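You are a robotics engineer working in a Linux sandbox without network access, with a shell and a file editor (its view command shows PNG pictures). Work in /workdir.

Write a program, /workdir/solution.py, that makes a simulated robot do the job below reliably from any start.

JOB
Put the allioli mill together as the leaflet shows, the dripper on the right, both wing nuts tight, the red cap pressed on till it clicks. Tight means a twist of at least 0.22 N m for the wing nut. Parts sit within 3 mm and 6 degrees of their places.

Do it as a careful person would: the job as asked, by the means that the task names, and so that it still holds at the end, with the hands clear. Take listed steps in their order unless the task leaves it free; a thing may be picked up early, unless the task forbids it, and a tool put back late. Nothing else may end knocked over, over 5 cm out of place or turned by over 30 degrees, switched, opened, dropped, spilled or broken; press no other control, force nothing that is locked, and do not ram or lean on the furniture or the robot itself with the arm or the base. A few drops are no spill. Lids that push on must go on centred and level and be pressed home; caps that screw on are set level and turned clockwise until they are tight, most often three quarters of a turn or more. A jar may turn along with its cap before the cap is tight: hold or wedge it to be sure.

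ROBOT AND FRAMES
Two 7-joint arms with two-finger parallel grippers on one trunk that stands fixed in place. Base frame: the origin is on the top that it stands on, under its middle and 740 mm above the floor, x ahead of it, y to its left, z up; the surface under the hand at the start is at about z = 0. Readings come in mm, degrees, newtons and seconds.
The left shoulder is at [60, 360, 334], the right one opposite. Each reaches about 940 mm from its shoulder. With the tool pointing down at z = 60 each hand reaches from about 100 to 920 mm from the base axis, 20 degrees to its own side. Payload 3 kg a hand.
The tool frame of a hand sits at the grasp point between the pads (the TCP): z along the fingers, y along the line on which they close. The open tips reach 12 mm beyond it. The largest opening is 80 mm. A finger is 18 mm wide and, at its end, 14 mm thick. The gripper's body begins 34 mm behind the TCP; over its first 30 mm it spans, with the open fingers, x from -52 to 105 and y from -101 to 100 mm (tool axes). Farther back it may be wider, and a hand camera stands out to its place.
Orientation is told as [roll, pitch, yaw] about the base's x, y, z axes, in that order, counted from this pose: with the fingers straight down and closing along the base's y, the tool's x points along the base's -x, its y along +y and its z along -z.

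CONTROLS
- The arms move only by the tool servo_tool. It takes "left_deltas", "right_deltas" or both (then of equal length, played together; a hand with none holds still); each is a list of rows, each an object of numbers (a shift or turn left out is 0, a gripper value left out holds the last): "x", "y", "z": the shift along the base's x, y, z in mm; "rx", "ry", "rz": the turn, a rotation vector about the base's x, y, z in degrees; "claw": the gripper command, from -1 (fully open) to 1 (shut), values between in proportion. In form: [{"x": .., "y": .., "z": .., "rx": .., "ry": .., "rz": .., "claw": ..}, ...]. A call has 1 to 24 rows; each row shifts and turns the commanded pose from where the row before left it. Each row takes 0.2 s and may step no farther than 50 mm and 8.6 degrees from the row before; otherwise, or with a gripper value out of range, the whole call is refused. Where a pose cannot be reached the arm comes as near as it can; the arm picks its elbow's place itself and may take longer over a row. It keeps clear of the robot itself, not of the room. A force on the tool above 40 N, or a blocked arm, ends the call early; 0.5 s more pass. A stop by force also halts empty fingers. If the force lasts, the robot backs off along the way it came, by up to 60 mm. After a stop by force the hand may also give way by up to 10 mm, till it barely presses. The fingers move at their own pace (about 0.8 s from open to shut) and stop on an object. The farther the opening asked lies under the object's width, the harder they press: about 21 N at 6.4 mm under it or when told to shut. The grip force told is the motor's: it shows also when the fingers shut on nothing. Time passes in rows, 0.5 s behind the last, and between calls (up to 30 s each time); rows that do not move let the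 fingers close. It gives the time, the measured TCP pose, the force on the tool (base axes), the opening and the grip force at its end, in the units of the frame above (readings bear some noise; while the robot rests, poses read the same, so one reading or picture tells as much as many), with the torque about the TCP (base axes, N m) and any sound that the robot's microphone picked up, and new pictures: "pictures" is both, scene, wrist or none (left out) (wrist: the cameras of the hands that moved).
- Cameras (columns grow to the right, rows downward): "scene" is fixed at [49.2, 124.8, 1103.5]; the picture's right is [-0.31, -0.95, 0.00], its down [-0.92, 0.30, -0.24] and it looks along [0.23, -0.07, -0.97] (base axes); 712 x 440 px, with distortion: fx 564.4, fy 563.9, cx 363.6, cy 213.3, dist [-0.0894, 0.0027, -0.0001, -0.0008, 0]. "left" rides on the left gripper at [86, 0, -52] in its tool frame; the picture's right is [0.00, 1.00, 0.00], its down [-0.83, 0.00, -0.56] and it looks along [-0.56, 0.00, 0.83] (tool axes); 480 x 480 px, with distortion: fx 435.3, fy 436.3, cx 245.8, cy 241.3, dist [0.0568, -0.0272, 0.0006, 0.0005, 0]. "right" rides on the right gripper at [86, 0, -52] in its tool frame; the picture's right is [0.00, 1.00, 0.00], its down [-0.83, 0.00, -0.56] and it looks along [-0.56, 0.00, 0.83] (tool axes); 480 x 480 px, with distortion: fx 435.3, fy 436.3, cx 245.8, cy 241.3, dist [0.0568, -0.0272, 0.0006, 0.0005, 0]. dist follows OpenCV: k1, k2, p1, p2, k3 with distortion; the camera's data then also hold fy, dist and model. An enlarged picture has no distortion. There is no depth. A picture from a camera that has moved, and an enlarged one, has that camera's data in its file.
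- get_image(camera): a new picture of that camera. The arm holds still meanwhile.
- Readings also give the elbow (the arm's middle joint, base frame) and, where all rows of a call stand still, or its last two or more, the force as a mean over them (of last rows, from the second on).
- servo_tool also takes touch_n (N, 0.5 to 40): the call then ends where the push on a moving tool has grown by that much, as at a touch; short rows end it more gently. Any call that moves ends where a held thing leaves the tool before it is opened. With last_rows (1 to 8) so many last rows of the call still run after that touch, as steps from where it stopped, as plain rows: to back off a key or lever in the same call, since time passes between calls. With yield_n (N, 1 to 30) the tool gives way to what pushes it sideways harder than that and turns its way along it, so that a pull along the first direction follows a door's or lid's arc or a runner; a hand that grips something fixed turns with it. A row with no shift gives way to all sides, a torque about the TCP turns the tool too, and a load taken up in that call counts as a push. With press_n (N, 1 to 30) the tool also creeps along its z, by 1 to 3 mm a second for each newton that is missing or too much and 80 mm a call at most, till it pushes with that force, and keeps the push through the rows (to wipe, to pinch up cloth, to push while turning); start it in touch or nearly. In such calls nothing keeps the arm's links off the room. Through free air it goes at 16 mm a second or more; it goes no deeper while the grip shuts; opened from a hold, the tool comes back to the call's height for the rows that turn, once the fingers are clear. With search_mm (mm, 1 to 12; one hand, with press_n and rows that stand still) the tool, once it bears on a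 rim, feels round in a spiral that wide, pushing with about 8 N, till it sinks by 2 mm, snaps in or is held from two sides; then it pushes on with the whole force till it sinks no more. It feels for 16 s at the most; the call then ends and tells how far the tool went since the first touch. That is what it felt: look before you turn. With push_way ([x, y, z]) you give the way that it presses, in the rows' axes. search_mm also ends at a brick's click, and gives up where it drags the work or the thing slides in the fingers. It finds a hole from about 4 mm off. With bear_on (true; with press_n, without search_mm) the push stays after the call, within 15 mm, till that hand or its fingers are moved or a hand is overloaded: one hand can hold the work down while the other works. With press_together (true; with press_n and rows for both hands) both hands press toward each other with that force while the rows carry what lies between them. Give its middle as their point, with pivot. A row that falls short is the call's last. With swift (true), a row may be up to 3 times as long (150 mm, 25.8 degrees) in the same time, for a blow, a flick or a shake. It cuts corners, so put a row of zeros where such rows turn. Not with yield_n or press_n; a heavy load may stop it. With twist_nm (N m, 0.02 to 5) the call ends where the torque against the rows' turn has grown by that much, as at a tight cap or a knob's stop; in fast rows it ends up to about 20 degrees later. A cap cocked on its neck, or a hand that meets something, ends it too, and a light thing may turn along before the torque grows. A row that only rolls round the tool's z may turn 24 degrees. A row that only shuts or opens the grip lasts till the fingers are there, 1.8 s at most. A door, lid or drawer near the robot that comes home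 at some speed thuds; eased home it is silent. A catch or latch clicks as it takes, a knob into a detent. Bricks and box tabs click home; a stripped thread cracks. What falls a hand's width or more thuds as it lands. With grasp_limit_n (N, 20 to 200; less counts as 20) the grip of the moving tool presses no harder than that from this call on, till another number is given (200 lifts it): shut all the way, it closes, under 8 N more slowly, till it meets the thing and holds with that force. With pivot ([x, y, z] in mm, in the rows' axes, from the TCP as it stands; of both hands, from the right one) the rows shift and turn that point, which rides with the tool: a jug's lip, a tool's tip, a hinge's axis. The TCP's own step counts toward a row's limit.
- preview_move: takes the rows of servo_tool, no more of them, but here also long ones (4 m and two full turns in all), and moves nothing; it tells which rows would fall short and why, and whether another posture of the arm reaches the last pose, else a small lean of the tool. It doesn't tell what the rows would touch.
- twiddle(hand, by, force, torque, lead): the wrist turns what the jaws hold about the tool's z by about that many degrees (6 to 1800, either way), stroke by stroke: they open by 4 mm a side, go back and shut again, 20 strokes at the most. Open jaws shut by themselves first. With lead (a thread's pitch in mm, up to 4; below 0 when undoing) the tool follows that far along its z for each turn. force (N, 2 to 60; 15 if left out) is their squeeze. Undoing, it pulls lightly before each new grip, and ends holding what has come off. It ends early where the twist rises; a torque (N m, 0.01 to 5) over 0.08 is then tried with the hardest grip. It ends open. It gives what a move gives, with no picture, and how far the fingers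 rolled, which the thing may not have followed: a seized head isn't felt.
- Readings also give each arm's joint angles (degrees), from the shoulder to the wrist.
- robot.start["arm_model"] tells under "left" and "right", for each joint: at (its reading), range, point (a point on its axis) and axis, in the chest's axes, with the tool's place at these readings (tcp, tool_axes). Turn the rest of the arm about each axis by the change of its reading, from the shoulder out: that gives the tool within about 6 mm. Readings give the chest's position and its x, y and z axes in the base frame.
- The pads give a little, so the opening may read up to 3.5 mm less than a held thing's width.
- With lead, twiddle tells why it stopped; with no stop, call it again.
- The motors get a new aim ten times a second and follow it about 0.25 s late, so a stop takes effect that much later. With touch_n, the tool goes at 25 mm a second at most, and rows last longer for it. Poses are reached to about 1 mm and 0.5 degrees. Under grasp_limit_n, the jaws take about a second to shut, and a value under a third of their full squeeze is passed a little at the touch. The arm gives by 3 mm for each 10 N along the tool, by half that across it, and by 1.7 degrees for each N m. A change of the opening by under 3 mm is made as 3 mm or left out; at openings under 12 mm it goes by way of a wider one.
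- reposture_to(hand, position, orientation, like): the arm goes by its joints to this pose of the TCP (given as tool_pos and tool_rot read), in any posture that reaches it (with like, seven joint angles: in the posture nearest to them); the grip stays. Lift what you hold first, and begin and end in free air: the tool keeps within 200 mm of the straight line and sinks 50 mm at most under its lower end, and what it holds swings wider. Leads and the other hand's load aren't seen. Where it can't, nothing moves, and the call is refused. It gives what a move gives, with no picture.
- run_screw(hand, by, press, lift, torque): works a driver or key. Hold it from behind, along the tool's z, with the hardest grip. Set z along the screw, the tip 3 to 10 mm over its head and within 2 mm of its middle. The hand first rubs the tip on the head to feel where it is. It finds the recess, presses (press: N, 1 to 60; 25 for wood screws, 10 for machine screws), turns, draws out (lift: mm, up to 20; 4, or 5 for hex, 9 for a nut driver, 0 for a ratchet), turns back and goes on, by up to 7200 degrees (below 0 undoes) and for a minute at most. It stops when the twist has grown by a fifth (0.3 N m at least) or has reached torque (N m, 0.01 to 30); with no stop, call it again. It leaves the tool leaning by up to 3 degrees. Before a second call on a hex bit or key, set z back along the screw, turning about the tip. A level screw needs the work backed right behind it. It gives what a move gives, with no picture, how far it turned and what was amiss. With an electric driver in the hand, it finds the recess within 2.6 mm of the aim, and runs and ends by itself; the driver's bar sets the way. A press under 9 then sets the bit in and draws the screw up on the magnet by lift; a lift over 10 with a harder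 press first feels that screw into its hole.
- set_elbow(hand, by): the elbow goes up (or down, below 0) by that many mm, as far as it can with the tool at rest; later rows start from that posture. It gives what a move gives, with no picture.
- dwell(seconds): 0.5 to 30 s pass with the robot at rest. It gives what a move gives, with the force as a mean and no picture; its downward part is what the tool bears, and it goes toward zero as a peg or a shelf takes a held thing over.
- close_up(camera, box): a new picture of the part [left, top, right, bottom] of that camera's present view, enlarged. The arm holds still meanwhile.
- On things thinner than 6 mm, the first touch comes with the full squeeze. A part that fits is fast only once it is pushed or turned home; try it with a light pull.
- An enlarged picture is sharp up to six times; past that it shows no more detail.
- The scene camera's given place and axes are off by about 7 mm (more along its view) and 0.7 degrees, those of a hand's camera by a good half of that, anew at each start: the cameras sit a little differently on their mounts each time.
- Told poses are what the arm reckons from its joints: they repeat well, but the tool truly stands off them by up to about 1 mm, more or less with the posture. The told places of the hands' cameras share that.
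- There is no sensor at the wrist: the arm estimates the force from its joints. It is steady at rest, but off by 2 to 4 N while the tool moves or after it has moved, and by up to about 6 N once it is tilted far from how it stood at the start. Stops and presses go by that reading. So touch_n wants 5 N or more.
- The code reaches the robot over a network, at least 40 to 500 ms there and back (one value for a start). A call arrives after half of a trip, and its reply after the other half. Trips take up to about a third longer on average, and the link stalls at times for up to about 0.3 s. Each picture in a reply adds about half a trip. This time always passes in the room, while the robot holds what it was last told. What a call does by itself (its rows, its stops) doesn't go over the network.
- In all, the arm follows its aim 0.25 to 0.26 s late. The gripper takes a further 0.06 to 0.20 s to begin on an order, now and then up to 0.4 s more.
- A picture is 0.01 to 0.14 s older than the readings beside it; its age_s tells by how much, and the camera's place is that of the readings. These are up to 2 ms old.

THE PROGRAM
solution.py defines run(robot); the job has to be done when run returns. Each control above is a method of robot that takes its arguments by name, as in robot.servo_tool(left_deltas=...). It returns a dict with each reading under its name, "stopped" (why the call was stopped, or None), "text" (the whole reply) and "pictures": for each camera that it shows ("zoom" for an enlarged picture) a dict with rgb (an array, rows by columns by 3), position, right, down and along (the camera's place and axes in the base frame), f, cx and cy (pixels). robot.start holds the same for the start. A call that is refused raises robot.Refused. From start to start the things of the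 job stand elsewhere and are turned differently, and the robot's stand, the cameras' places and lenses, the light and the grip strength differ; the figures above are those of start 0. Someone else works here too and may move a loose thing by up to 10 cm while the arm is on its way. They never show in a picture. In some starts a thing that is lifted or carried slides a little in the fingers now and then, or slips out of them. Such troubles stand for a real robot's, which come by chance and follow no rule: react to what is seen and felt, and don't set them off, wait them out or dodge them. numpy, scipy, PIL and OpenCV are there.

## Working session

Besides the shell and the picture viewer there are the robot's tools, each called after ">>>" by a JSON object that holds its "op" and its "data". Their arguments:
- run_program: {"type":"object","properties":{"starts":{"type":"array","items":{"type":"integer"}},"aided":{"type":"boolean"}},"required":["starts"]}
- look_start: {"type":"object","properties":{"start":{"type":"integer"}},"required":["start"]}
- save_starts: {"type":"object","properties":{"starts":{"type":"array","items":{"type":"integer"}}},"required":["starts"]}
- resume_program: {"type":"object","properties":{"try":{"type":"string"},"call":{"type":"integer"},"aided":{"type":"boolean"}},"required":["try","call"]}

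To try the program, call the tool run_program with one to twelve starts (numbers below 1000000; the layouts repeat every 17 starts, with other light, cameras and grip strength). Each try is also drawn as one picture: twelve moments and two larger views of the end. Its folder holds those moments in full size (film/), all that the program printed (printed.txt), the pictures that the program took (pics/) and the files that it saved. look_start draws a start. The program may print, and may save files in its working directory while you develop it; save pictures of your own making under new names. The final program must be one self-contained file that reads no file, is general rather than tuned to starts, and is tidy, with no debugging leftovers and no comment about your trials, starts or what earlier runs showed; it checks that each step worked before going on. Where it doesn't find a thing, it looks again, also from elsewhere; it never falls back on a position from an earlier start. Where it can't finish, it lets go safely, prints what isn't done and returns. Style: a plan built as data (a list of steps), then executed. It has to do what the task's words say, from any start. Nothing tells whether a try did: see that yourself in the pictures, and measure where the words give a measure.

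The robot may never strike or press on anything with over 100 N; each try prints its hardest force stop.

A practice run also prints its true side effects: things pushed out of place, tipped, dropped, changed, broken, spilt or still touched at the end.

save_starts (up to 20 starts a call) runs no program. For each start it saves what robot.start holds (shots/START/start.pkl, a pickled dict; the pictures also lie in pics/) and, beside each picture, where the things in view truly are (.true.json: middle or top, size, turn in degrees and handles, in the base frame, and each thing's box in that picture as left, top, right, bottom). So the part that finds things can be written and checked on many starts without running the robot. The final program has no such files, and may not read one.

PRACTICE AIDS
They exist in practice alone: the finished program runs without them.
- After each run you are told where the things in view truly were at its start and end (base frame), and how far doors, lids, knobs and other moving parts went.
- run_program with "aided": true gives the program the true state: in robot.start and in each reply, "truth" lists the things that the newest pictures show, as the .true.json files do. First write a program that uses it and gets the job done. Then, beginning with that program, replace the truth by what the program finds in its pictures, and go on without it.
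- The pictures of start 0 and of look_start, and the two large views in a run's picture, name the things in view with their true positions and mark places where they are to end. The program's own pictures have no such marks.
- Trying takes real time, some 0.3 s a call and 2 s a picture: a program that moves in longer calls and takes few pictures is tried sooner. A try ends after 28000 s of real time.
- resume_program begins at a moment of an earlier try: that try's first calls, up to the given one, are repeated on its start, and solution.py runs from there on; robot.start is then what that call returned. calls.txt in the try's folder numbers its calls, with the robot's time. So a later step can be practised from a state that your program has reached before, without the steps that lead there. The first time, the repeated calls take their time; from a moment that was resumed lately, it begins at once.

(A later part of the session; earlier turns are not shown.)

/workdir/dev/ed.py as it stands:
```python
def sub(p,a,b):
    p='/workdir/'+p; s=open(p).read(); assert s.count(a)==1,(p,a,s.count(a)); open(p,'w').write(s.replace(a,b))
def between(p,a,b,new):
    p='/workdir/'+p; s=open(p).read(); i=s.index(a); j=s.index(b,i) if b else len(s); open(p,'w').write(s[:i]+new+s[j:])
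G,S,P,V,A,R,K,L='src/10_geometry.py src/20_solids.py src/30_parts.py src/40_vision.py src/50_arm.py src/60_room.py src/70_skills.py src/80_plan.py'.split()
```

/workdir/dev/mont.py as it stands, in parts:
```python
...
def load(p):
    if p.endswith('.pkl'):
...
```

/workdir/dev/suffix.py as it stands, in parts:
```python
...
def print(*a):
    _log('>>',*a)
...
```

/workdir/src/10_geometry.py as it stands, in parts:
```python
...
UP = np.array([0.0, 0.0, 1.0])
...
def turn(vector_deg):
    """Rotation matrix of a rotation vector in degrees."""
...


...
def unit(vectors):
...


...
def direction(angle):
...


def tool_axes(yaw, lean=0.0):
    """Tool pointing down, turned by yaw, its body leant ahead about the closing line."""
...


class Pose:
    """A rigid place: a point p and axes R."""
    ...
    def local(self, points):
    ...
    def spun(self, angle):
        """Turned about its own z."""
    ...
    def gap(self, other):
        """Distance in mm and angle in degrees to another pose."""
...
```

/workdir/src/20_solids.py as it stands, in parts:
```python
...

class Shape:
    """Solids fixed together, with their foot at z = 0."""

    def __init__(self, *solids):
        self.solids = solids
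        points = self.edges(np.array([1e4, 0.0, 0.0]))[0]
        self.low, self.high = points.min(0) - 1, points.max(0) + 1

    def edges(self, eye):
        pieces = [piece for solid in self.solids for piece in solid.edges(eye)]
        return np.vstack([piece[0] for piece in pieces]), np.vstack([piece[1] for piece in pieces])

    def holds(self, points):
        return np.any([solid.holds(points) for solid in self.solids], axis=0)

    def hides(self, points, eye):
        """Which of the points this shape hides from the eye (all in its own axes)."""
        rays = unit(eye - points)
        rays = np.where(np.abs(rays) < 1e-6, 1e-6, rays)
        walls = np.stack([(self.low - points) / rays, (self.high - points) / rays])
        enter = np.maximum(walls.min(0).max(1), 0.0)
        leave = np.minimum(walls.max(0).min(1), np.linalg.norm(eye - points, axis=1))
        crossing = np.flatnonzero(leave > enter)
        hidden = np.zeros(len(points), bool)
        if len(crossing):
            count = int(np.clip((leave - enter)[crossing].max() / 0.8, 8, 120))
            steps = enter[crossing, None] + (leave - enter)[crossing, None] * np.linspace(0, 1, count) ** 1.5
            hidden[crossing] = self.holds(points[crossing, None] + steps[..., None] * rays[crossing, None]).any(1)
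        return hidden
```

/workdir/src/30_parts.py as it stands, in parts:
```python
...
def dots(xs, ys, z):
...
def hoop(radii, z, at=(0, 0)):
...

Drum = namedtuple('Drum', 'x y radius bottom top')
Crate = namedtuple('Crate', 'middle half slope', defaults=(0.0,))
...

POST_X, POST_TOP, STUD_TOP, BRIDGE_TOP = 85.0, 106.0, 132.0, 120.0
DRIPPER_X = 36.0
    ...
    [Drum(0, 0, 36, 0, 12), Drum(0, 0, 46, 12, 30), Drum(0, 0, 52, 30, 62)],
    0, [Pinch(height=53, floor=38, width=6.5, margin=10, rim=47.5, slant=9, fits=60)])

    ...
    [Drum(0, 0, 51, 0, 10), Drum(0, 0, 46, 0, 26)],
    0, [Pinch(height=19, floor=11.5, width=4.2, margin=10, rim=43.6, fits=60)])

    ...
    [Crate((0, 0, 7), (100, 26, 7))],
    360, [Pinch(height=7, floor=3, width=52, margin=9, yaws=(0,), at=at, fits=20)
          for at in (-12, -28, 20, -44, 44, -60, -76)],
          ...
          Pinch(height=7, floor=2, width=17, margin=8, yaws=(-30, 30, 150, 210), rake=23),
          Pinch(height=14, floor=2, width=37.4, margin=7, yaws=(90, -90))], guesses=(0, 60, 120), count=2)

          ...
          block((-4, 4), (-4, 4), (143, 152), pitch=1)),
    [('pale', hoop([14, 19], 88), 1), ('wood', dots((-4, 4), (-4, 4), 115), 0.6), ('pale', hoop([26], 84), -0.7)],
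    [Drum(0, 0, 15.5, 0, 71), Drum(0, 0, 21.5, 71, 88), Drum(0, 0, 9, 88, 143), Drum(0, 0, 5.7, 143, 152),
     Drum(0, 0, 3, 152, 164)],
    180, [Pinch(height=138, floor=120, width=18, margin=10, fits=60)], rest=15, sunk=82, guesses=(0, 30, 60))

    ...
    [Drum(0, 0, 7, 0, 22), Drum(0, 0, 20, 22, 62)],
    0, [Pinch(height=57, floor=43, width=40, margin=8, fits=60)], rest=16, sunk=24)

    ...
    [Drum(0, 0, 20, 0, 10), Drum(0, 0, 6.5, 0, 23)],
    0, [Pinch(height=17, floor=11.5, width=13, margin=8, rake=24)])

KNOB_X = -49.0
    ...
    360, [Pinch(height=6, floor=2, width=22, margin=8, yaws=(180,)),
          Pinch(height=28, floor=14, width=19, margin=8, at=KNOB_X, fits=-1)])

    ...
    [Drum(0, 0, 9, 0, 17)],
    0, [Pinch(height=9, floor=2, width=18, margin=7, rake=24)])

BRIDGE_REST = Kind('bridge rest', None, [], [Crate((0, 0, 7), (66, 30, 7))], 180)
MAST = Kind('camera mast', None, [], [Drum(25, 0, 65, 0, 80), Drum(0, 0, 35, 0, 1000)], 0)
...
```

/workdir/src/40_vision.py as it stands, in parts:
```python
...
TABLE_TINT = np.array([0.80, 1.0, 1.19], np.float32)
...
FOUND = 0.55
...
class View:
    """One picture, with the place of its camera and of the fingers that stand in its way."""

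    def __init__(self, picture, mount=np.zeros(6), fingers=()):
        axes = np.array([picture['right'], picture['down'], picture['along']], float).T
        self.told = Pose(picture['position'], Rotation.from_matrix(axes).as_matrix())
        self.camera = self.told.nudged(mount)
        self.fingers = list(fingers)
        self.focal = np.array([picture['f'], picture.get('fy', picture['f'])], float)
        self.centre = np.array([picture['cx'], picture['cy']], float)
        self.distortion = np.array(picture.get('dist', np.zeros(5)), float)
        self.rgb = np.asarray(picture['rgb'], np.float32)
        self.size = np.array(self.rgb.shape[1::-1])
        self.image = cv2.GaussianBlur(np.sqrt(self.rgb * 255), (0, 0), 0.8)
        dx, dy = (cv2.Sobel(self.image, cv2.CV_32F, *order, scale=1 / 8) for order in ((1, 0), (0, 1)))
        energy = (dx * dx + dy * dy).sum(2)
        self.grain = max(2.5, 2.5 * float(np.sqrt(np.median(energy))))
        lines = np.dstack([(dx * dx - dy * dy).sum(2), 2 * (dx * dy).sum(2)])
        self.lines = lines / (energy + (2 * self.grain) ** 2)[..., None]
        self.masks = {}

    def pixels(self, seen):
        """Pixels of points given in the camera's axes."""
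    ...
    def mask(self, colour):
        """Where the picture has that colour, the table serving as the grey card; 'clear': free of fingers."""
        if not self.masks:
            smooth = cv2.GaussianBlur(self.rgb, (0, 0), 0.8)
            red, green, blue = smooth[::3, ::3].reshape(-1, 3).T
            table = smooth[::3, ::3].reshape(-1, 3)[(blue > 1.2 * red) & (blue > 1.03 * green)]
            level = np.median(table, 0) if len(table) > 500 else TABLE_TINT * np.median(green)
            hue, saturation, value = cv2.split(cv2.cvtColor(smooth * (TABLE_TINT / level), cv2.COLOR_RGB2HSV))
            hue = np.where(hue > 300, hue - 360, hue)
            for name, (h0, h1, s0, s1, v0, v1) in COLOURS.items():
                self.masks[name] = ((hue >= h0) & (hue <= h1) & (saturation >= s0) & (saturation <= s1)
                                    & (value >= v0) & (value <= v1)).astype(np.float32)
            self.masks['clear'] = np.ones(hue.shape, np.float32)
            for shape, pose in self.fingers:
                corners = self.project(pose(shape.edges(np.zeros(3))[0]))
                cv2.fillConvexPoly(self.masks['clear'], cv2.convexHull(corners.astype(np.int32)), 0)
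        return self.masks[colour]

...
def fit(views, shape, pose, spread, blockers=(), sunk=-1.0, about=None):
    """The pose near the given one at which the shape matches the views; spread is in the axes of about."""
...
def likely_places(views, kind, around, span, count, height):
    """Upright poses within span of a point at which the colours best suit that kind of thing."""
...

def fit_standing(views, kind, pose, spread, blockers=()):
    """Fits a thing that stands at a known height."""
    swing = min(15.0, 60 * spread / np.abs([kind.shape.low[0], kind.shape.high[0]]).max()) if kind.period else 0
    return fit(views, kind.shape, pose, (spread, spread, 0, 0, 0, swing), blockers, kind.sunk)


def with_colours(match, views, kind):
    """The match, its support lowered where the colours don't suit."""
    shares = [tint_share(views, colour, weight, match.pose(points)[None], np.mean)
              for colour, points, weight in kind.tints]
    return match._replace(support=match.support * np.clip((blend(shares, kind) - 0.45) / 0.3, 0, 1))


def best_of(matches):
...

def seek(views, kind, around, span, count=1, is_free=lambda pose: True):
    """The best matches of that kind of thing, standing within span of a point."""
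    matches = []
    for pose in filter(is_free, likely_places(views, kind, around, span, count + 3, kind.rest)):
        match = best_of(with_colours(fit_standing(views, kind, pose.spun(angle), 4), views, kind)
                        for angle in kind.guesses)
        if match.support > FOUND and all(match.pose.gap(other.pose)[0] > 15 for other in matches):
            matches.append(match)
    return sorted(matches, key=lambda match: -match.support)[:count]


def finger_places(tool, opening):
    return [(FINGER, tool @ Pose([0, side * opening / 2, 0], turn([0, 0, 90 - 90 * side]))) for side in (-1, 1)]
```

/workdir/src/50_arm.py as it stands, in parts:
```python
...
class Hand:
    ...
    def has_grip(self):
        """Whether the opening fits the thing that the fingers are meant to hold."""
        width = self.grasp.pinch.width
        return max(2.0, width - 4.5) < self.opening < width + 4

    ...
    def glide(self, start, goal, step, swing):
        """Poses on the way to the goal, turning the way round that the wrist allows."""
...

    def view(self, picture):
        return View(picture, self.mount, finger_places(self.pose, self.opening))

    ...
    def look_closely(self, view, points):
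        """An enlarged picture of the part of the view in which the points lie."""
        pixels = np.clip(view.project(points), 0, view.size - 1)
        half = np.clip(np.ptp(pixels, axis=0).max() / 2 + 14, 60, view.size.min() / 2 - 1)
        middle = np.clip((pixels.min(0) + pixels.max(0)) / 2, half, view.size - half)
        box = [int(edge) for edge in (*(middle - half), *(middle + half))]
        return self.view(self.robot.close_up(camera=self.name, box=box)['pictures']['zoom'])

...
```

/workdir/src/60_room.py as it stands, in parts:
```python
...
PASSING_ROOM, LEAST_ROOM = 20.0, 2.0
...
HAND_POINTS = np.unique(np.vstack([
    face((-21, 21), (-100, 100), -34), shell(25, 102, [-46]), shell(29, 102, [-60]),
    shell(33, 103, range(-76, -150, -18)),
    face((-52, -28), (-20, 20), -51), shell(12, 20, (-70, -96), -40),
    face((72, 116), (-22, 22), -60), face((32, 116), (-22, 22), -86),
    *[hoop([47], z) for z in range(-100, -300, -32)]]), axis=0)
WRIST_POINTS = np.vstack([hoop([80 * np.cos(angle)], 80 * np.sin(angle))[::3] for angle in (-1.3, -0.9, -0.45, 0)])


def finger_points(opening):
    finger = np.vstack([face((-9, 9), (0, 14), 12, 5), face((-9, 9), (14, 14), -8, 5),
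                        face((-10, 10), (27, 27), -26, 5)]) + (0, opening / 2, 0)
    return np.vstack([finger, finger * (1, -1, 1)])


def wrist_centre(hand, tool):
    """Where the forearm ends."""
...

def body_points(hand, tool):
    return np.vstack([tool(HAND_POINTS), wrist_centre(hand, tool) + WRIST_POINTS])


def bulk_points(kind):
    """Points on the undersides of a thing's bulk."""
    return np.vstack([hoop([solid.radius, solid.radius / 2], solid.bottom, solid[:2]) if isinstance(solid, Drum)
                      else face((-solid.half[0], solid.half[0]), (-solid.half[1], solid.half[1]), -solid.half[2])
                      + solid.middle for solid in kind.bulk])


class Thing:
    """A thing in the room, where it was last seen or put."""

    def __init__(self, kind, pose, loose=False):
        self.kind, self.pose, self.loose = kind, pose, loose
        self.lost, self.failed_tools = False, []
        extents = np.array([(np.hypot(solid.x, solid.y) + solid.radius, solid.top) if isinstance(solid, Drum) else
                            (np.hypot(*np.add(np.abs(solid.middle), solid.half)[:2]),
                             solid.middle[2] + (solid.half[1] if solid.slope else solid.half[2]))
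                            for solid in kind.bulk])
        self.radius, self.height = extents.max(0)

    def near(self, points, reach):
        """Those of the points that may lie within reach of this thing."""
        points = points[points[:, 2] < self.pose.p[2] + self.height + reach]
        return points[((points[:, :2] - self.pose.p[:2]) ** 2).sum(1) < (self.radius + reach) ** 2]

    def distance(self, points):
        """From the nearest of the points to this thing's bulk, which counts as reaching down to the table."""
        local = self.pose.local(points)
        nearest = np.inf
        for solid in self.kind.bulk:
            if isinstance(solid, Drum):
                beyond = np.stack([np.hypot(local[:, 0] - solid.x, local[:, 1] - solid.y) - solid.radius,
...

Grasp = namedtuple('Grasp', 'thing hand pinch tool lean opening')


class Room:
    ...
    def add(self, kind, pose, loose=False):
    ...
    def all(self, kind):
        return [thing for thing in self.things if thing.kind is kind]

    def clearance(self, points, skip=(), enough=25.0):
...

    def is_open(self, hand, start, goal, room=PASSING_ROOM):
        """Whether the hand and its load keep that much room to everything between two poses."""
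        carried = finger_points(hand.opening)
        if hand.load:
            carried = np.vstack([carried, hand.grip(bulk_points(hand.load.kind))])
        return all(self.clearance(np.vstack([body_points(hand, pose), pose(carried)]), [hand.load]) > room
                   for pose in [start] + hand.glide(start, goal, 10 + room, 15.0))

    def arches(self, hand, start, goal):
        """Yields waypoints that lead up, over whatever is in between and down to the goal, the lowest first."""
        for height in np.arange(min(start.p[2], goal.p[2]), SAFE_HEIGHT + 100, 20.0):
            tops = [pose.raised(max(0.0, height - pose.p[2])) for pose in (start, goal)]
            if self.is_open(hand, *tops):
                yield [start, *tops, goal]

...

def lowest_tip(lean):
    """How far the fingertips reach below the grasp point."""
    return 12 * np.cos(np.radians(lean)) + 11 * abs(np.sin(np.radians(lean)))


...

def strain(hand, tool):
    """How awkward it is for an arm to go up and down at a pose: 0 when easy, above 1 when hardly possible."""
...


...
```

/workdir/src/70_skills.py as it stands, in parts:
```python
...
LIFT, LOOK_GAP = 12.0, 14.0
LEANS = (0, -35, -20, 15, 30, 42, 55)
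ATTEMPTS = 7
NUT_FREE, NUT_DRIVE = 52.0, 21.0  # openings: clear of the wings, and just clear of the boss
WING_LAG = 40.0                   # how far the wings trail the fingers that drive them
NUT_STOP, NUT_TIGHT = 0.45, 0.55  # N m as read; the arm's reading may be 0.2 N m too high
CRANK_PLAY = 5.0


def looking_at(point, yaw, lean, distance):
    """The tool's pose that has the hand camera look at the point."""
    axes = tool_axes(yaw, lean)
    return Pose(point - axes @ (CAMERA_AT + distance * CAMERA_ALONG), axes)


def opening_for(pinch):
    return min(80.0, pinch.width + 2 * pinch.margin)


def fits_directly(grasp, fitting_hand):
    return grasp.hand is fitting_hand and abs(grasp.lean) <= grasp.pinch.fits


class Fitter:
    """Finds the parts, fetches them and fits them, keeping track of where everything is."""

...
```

View /tmp/m.png

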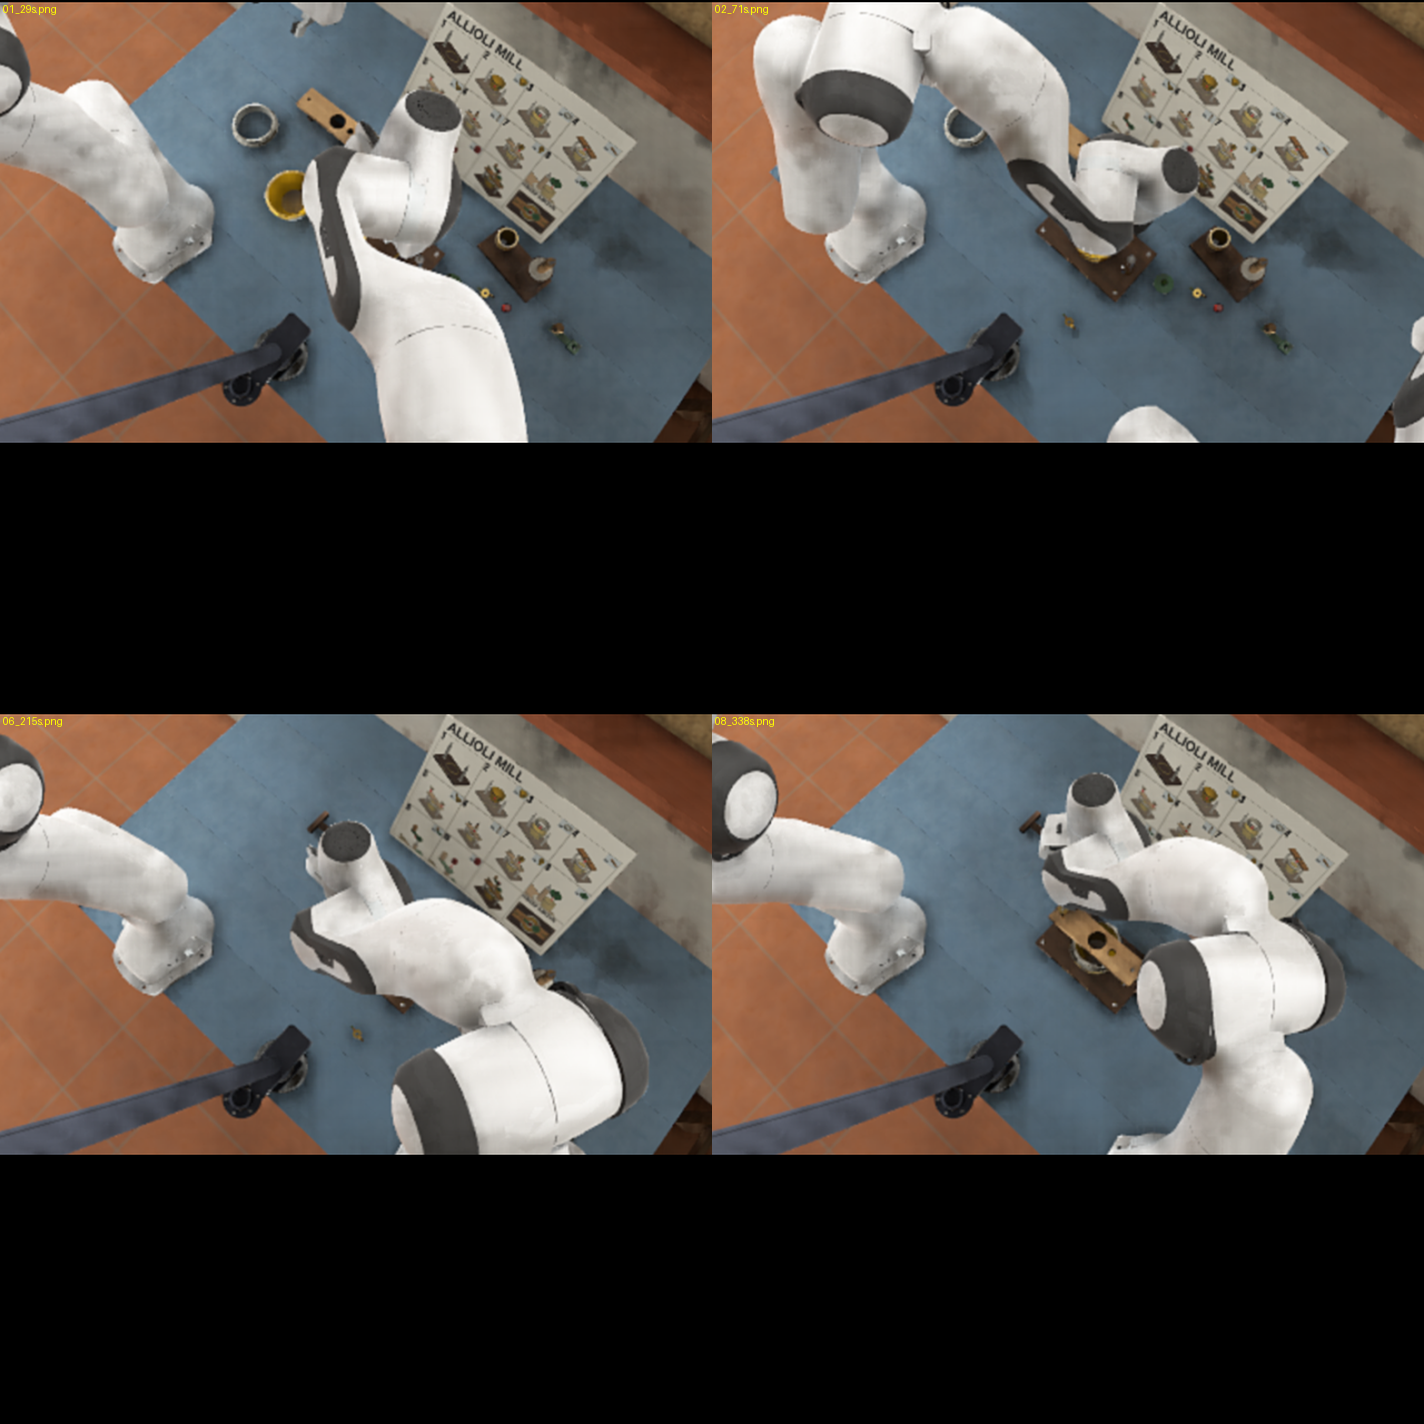

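```bash
cd /workdir; grep -E "BEATER|seek beater" runs/030_start125/log.txt | cut -c1-150 | head -24; python - <<'P'
import pickle,glob
o=[]
for f in sorted(glob.glob('/workdir/runs/030_start125/f*.pkl')):
    d=pickle.load(open(f,'rb'))
    if d['shape'] in('BEATER',): o.append((f[-8:-4],[(t['yaw']) for t in d['truth'] if t['name'] in('beater',)]))
print(o[:22])
P
```

```text
[ 32    45]   seek beater [([409.1, -249.3, 15.0], 150, np.float32(0.86))] 0.7s
[111   162]   fit f035 BEATER p [409.3, -249.0, 15.0] yaw -120.5 tilt 0.0 d [-0.4, 0.0, 0.0] [0.0, 0.0, -0.6] sup 0.86 n 362
[136   199]   fit f048 BEATER p [409.1, -249.0, 15.0] yaw -119.6 tilt 0.0 d [0.1, -0.2, 0.0] [0.0, 0.0, 0.9] sup 0.85 n 362
[206   366]   fit f064 BEATER p [409.1, -249.1, 15.0] yaw -121.1 tilt 0.0 d [0.1, 0.1, 0.0] [0.0, 0.0, -1.5] sup 0.85 n 361
[229   402]   fit f076 BEATER p [409.1, -249.1, 15.0] yaw -124.0 tilt 0.0 d [0.0, 0.0, 0.0] [0.0, 0.0, -3.0] sup 0.84 n 362
[290   556]   fit f091 BEATER p [409.3, -249.0, 15.0] yaw -124.9 tilt 0.0 d [-0.2, 0.1, 0.0] [0.0, 0.0, -0.9] sup 0.87 n 361
[294   561]   fit f096 BEATER p [409.4, -248.1, 15.0] yaw -123.3 tilt 0.0 d [-0.8, -0.4, 0.0] [0.0, 0.0, 1.7] sup 0.77 n 351
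[297   565]   fit f097 BEATER p [409.5, -248.3, 15.0] yaw -123.3 tilt 0.0 d [0.2, 0.2, 0.0] [0.0, 0.0, -0.0] sup 0.90 n 222
[304   573]   fit f098 BEATER p [300.5, 1.6, 133.9] yaw -90.1 tilt 0.1 d [-0.6, -0.2, 0.2] [0.1, 0.1, 0.0] sup 0.95 n 379
[304   573]   fit f099 BEATER p [300.7, 1.5, 133.9] yaw -90.2 tilt 0.0 d [-0.6, -0.3, 0.2] [0.0, 0.1, 0.0] sup 0.93 n 190
[304   573]   fit f100 BEATER p [300.5, 1.5, 133.9] yaw -90.1 tilt 0.1 d [0.0, 0.1, -0.0] [0.1, -0.0, 0.0] sup 0.94 n 381
[311   584]   fit f102 BEATER p [300.2, 2.1, 36.9] yaw -87.7 tilt 0.1 d [-0.5, -0.1, -0.1] [-0.1, 0.0, 2.3] sup 0.76 n 353
[424   728]   fit f150 BEATER p [300.8, 2.1, 37.0] yaw -88.8 tilt 0.0 d [-0.6, 0.5, 0.0] [0.0, 0.0, 1.2] sup 0.63 n 390
[431   752]   fit f154 BEATER p [300.2, 2.3, 37.0] yaw -88.4 tilt 0.0 d [-0.1, -0.6, 0.0] [0.0, 0.0, 0.4] sup 0.60 n 393
[438   776]   fit f158 BEATER p [300.1, 2.2, 37.0] yaw -87.3 tilt 0.0 d [0.0, -0.1, 0.0] [0.0, 0.0, 1.1] sup 0.61 n 393
[449   803]   fit f162 BEATER p [300.3, 1.0, 37.0] yaw -79.2 tilt 0.0 d [1.2, 0.2, 0.0] [0.0, 0.0, 8.2] sup 0.86 n 371
[523   866]   fit f178 BEATER p [300.6, 1.6, 37.0] yaw -90.0 tilt 0.0 d [-0.6, 0.3, 0.0] [0.0, 0.0, 0.0] sup 0.89 n 138
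[('f035', [-98.0]), ('f048', [-98.0]), ('f064', [-98.0]), ('f076', [-98.0]), ('f091', [-98.0]), ('f096', [-98.0]), ('f097', [-98.0]), ('f098', [-65.0]), ('f099', [-65.0]), ('f100', [-65.0]), ('f102', [-65.0]), ('f150', [-65.0]), ('f154', [-65.0]), ('f158', [-66.0]), ('f162', [-79.0]), ('f178', [-90.0])]
```

```bash
cd /workdir; cp -r src /tmp/src_030; cat > /tmp/e1.py <<'E'
exec(open('/workdir/dev/ed.py').read())
# ---- solids
sub(S,'''class Shape:
    """Solids fixed together''','''class Tipped:
    """A shape at another pose."""

    def __init__(self, shape, pose):
        self.shape, self.pose = shape, pose

    def holds(self, points):
        return self.shape.holds(self.pose.local(points))

    def edges(self, eye):
        points, tangents = self.shape.edges(self.pose.local(eye))
        yield self.pose(points), tangents @ self.pose.R.T


class Shape:
    """Solids fixed together''')
sub(S,'''        points = self.edges(np.array([1e4, 0.0, 0.0]))[0]
        self.low, self.high = points.min(0) - 1, points.max(0) + 1
''','''        self.points = self.edges(np.array([0.0, 1e4, 0.0]))[0]
        self.low, self.high = self.points.min(0) - 1, self.points.max(0) + 1
''')
# ---- parts
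between(P,"Drum = namedtuple","POST_X, POST_TOP",'''LEANS = (0, -35, -20, 15, 30, 42, 55)

Drum = namedtuple('Drum', 'x y radius bottom top')
Crate = namedtuple('Crate', 'middle half slope', defaults=(0.0,))
Pinch = namedtuple('Pinch', 'height floor width margin yaws at rim slant rake leans give',
                   defaults=(None, 0.0, 0.0, 0.0, 0.0, (0,), 4.5))
Pinch.__doc__ = """A way to hold a thing. height: of the grasp point; floor: the lowest that a fingertip may come;
margin: room for each open finger; yaws: of the hand against the thing (None: any); at: along the thing's x;
rim, slant: the radius and the outward slope of a wall that is pinched;
rake: how far a finger may shove it to the hand's middle;
leans: of the hand, at which the thing can be fitted or turned up (at others it can only be moved);
give: how much less than the width the opening may read."""
Falls = namedtuple('Falls', 'waist width attitudes')
Falls.__doc__ = """Where and how wide a fallen part is pinched, and the (tilt, turn about itself) in which it may lie."""
Lying = namedtuple('Lying', 'part pose tilt spin')
Kind = namedtuple('Kind', 'name shape tints bulk period pinches rest sunk guesses count falls lying',
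                  defaults=((), 0.0, -1.0, (0,), 1, None, None))
Kind.__doc__ = """What a sort of thing looks like and how it is held.
tints: (colour, points, weight) seen from above, its main colour first; a weight below zero means 'not this colour'.
bulk: rough solids to keep clear of.  period: the turn after which it looks the same (0: round).
pinches: the ways to hold it, the best first.
rest: the height of its foot before use.  sunk: hidden up to there.  guesses: turns that are easily mistaken."""

''')
sub(P,"rim=47.5, slant=9, fits=60)","rim=47.5, slant=9, leans=LEANS)")
sub(P,"rim=43.6, fits=60)","rim=43.6, leans=LEANS)")
sub(P,"yaws=(0,), at=at, fits=20)","yaws=(0,), at=at, leans=(0, -20, 15))")
sub(P,'''yaws=(90, -90))], guesses=(0, 60, 120), count=2)''','''yaws=(90, -90))], guesses=(0, 60, -60), count=2,
    falls=Falls((0, 0, 14), 37.4, [(90, 72), (90, 90), (90, 108), (125, 90)]))''')
sub(P,"""    [('pale', hoop([14, 19], 88), 1), ('wood', dots((-4, 4), (-4, 4), 115), 0.6), ('pale'""","""    [('wood', dots((-4, 4), (-4, 4), 115), 0.6), ('pale', hoop([14, 19], 88), 1), ('pale'""")
sub(P,"margin=10, fits=60)], rest=15, sunk=82, guesses=(0, 30, 60))","margin=10, leans=LEANS)], rest=15, sunk=82, guesses=(0, 30, -30),\n    falls=Falls((0, 0, 125), 18, [(80, 0), (103, 0)]))")
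sub(P,"margin=8, fits=60)], rest=16, sunk=24)","margin=8, leans=LEANS)], rest=16, sunk=24,\n    falls=Falls((0, 0, 51), 40, [(66, 0), (90, 0), (180, 0)]))")
sub(P,"width=13, margin=8, rake=24)])","width=13, margin=8, rake=24)],\n    falls=Falls((0, 0, 8.5), 40, [(140, 0), (180, 0)]))")
sub(P,"at=KNOB_X, fits=-1)])","at=KNOB_X, leans=())],\n    falls=Falls((KNOB_X, 0, 28), 19, [(90, 90), (90, -90), (153, 0)]))")
sub(P,"width=18, margin=7, rake=24)])\n\nBRIDGE_REST","width=18, margin=7, rake=24)],\n    falls=Falls((0, 0, 10), 18, [(90, 0), (180, 0)]))\n\nBRIDGE_REST")
s=open('/workdir/'+P).read()
open('/workdir/'+P,'w').write(s+'''

def tipped_bulk(solid, pose):
    """A crate round a solid at that pose."""
    corners = (np.vstack([hoop([solid.radius], z, solid[:2]) for z in (solid.bottom, solid.top)])
               if isinstance(solid, Drum) else np.array(list(product((-1, 1), repeat=3))) * solid.half + solid.middle)
    low, high = pose(corners).min(0), pose(corners).max(0)
    return Crate((low + high) / 2, (high - low) / 2)


def lying(part, tilt, spin):
    """The kind of thing that a part is while it lies tipped over. It then leans towards x, its waist above the
    origin, and the hand turns it up by leaning from one side to the other."""
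    pose = Pose(R=turn([0, tilt, 0]) @ turn([0, 0, spin]))
    pose.p = -pose(part.falls.waist) * (1, 1, 0) - Shape(Tipped(part.shape, pose)).points[:, 2].min() * UP
    shape, waist = Shape(Tipped(part.shape, pose)), pose(part.falls.waist)[2]
    xs, ys, zs = (np.arange(low - 9, high + 9, 1.5) for low, high in zip(shape.low, shape.high))
    grid = np.stack(np.meshgrid(xs, ys, zs, indexing='ij'), -1)
    beside = 1.5 * cv2.distanceTransform((~shape.holds(grid).any(2)).astype(np.uint8), cv2.DIST_L2, 3)
    inner, outer = (grid[band, 0] * (1, 1, 0) + waist * UP for band in (beside == 0, (beside > 4) & (beside < 7)))
    inner, outer = (points[::len(points) // 60 + 1] for points in (inner, outer))
    colour, length = part.tints[0][0], np.ptp(shape.points[:, 0])
    pinch = Pinch(height=waist, floor=1.5, width=part.falls.width, margin=8, give=20)
    pinches = [pinch._replace(yaws=(180,), leans=(-35, -20)), pinch._replace(yaws=(0,), leans=(55, 42))]
    if length < 35:
        pinches.append(pinch._replace(width=max(length, pinch.width) + 3, leans=()))
    return Kind(part.name, shape, [(colour, inner, 0.5), ('blue', inner, -1), (colour, outer, -0.7)],
                [tipped_bulk(solid, pose) for solid in part.bulk], 360, pinches if tilt > 60 else part.pinches,
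                guesses=range(-135, 181, 45), lying=Lying(part, pose, tilt, spin))


def part_of(kind):
    return kind.lying.part if kind.lying else kind
''')
# ---- vision
sub(V,'''    def __init__(self, picture, mount=np.zeros(6), fingers=()):''','''    def __init__(self, picture, mount, fingers, table=None):''')
sub(V,'''        self.masks = {}

''','''        self.table = self.table_colour() if table is None else table
        self.masks = {}

    def table_colour(self):
        """The table serves as the grey card."""
        colours = cv2.GaussianBlur(self.rgb, (0, 0), 0.8)[::3, ::3].reshape(-1, 3)
        red, green, blue = colours.T
        table = colours[(blue > 1.2 * red) & (blue > 1.03 * green)]
        return np.median(table, 0) if len(table) > 500 else TABLE_TINT * np.median(green)

''')
between(V,'''        """Where the picture has that colour''','''            hue = np.where''','''        """Where the picture has that colour; 'clear': where it is free of fingers."""
        if not self.masks:
            balanced = cv2.GaussianBlur(self.rgb, (0, 0), 0.8) * (TABLE_TINT / self.table)
            hue, saturation, value = cv2.split(cv2.cvtColor(balanced, cv2.COLOR_RGB2HSV))
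''')
sub(V,"pose(shape.edges(np.zeros(3))[0]))","pose(shape.points))")
between(V,"def fit_standing","def with_colours",'''def fit_turned(views, kind, pose, spread, *others, **options):
    """Fits from the given turn and from those that may be mistaken for it."""
    match = fit(views, kind.shape, pose, spread, *others, **options)
    for angle in (angle for angle in kind.guesses if 0 < abs(angle) < 90):
        turned = fit(views, kind.shape, pose.spun(angle), (*spread[:5], abs(angle) / 4), *others, **options)
        match = turned if turned.support > match.support + 0.03 else match
    return match


def resting_spread(kind, spread):
    """How far a thing may be off that rests at a known height, give or take that many mm."""
    swing = min(15.0, 60 * spread / np.abs(kind.shape.points[:, :2]).max()) if kind.period else 0
    return (spread, spread, 1, 5, 3, swing) if kind.lying else (spread, spread, 0, 0, 0, swing)


''')
between(V,"def seek(","def finger_places",'''def seek(views, kind, around, span, height=0.0, count=1, is_free=lambda pose: True):
    """The best matches of that kind of thing, resting at that height within span of a point."""
    matches = []
    for pose in filter(is_free, likely_places(views, kind, around, span, count + 3, height)):
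        fits = (fit(views, kind.shape, pose.spun(angle), resting_spread(kind, 4), sunk=kind.sunk)
                for angle in kind.guesses)
        match = best_of(with_colours(match, views, kind) for match in fits)
        if match.support > FOUND and all(match.pose.gap(other.pose)[0] > 15 for other in matches):
            matches.append(match)
    return sorted(matches, key=lambda match: -match.support)[:count]


''')
# ---- arm
sub(A,'''        width = self.grasp.pinch.width
        return max(2.0, width - 4.5) < self.opening < width + 4''','''        pinch = self.grasp.pinch
        return max(2.0, pinch.width - pinch.give) < self.opening < pinch.width + 4''')
sub(A,'''    def view(self, picture):
        return View(picture, self.mount, finger_places(self.pose, self.opening))''','''    def view(self, picture, table=None):
        return View(picture, self.mount, finger_places(self.pose, self.opening), table)''')
sub(A,"['pictures']['zoom'])","['pictures']['zoom'], view.table)")
# ---- room
between(R,"WRIST_POINTS =","def finger_points",'''BALL_POINTS = np.vstack([hoop([66 * np.cos(angle)], 66 * np.sin(angle))[::3] for angle in (-1.3, -0.9, -0.45, 0)])
# The forearm as a row of balls: how far back from the wrist, and how far towards the robot's middle.
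FOREARM = np.array([(0, 0), (0, 38), (0, 76), (60, 72), (120, 60), (180, 30), (240, 5)])
UPPER_ARM_LENGTH, FOREARM_LENGTH = 327.0, 393.0


''')
between(R,"def body_points","def bulk_points",'''def forearm_points(hand, tool):
    """Points under the forearm, the elbow being up."""
    reach = wrist_centre(hand, tool) - hand.shoulder
    span, along, axis = np.linalg.norm(reach), unit(reach), tool.R[:, 2]
    cosine = (FOREARM_LENGTH ** 2 + span ** 2 - UPPER_ARM_LENGTH ** 2) / (2 * FOREARM_LENGTH * span)
    bend = np.arccos(np.clip(cosine, -1, 1)) + np.radians(12)
    ahead = np.cos(bend) * along - np.sin(bend) * unit(UP - along[2] * along)
    left = unit(np.cross(ahead + 0.3 * unit(reach * (1, 1, 0)), axis))
    left = left if left @ np.cross(UP, along) > 0 else -left
    wrist = tool([0, 0, -207]) - 88 * np.cross(axis, left)
    return np.vstack([centre + BALL_POINTS for centre in wrist - FOREARM @ np.array([ahead, hand.side * left])])


def body_points(hand, tool):
    return np.vstack([tool(HAND_POINTS), forearm_points(hand, tool)])


''')
between(R,"class Thing:","    def near(",'''class Thing:
    """A thing in the room, where it was last seen or put; seat: where it was last meant to go."""

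    def __init__(self, kind, pose, loose=False):
        self.loose, self.lost, self.seat, self.failed_tools = loose, False, None, []
        self.become(kind, pose)

    def become(self, kind, pose):
        self.kind, self.pose = kind, pose
        extents = np.array([(np.hypot(solid.x, solid.y) + solid.radius, solid.top) if isinstance(solid, Drum) else
                            (np.hypot(*np.add(np.abs(solid.middle), solid.half)[:2]),
                             solid.middle[2] + (solid.half[1] if solid.slope else solid.half[2]))
                            for solid in kind.bulk])
        self.radius, self.height = extents.max(0)

''')
sub(R,'''Grasp = namedtuple('Grasp', 'thing hand pinch tool lean opening')
''','''class Grasp(namedtuple('Grasp', 'thing hand pinch yaw lean side offset', defaults=(0, 0, 1, 0.0))):
    """A way for a hand to take a thing. offset: of the hand's middle, along the line on which it closes."""

    def tool_at(self, pose):
        """The tool's pose, for the thing at that pose."""
        pinch, yaw = self.pinch, self.yaw + (pose.yaw if self.pinch.yaws else 0)
        tips = 12 * np.cos(np.radians(self.lean)) + 11 * abs(np.sin(np.radians(self.lean)))
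        point = pose([pinch.at, 0, pinch.height]) + max(0.0, pinch.floor + tips - pinch.height) * UP
        return Pose(point + (self.side * pinch.rim + self.offset) * direction(yaw + 90),
                    turn(-self.side * pinch.slant * direction(yaw)) @ tool_axes(yaw, self.lean))

    @property
    def tool(self):
        return self.tool_at(self.thing.pose)

    @property
    def opening(self):
        return min(80.0, self.pinch.width + 2 * (self.pinch.margin + abs(self.offset)))
''')
sub(R,"if thing.kind is kind]","if thing.kind.name == kind.name]")
between(R,"    def is_open","    def arches",'''    def is_open(self, hand, start, goal, room=PASSING_ROOM):
        """Whether the hand and its load keep that much room to everything between two poses, and clear the table."""
        carried = finger_points(hand.opening)
        if hand.load:
            carried = np.vstack([carried, hand.grip(bulk_points(hand.load.kind))])
        sweep = (np.vstack([body_points(hand, pose), pose(carried)])
                 for pose in [start] + hand.glide(start, goal, 10 + room, 15.0))
        return all(points[:, 2].min() > room / 3 and self.clearance(points, [hand.load]) > room for points in sweep)

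''')
between(R,"def lowest_tip","def strain",'')
E
python /tmp/e1.py; grep -n "pinch_pose\|pinch_yaws\|opening_for\|fit_standing\|lowest_tip" src/*.py | cut -c1-120
```

```text
src/70_skills.py:23:def opening_for(pinch):
src/70_skills.py:114:        match = fit_standing(views, thing.kind, thing.pose, spread, self.room.blockers(thing.pose.p
src/70_skills.py:174:            for yaw, lean, side in product(pinch_yaws(thing.pose, pinch, 15), LEANS, (1, -1) if pin
src/70_skills.py:175:                tool = pinch_pose(thing.pose, pinch, yaw, lean, side)
src/70_skills.py:181:                                  min(80.0, opening_for(pinch) + 2 * abs(offset)))
src/70_skills.py:267:        hand.open_to(opening_for(hand.grasp.pinch))
src/70_skills.py:285:            room = self.room.hand_room(hand, pose @ hand.grip.inverse(), opening_for(hand.grasp.pin
src/70_skills.py:287:            tools = (pinch_pose(pose, pinch, yaw, 0) for yaw in pinch_yaws(pose, pinch, 45))
src/70_skills.py:289:                              + crowding(self.room.hand_room(fitting_hand, tool, opening_for(pinch)
src/70_skills.py:327:        touching, opening = [hand.load, self.fitted.get(step.onto)], opening_for(hand.grasp.pinch)
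```

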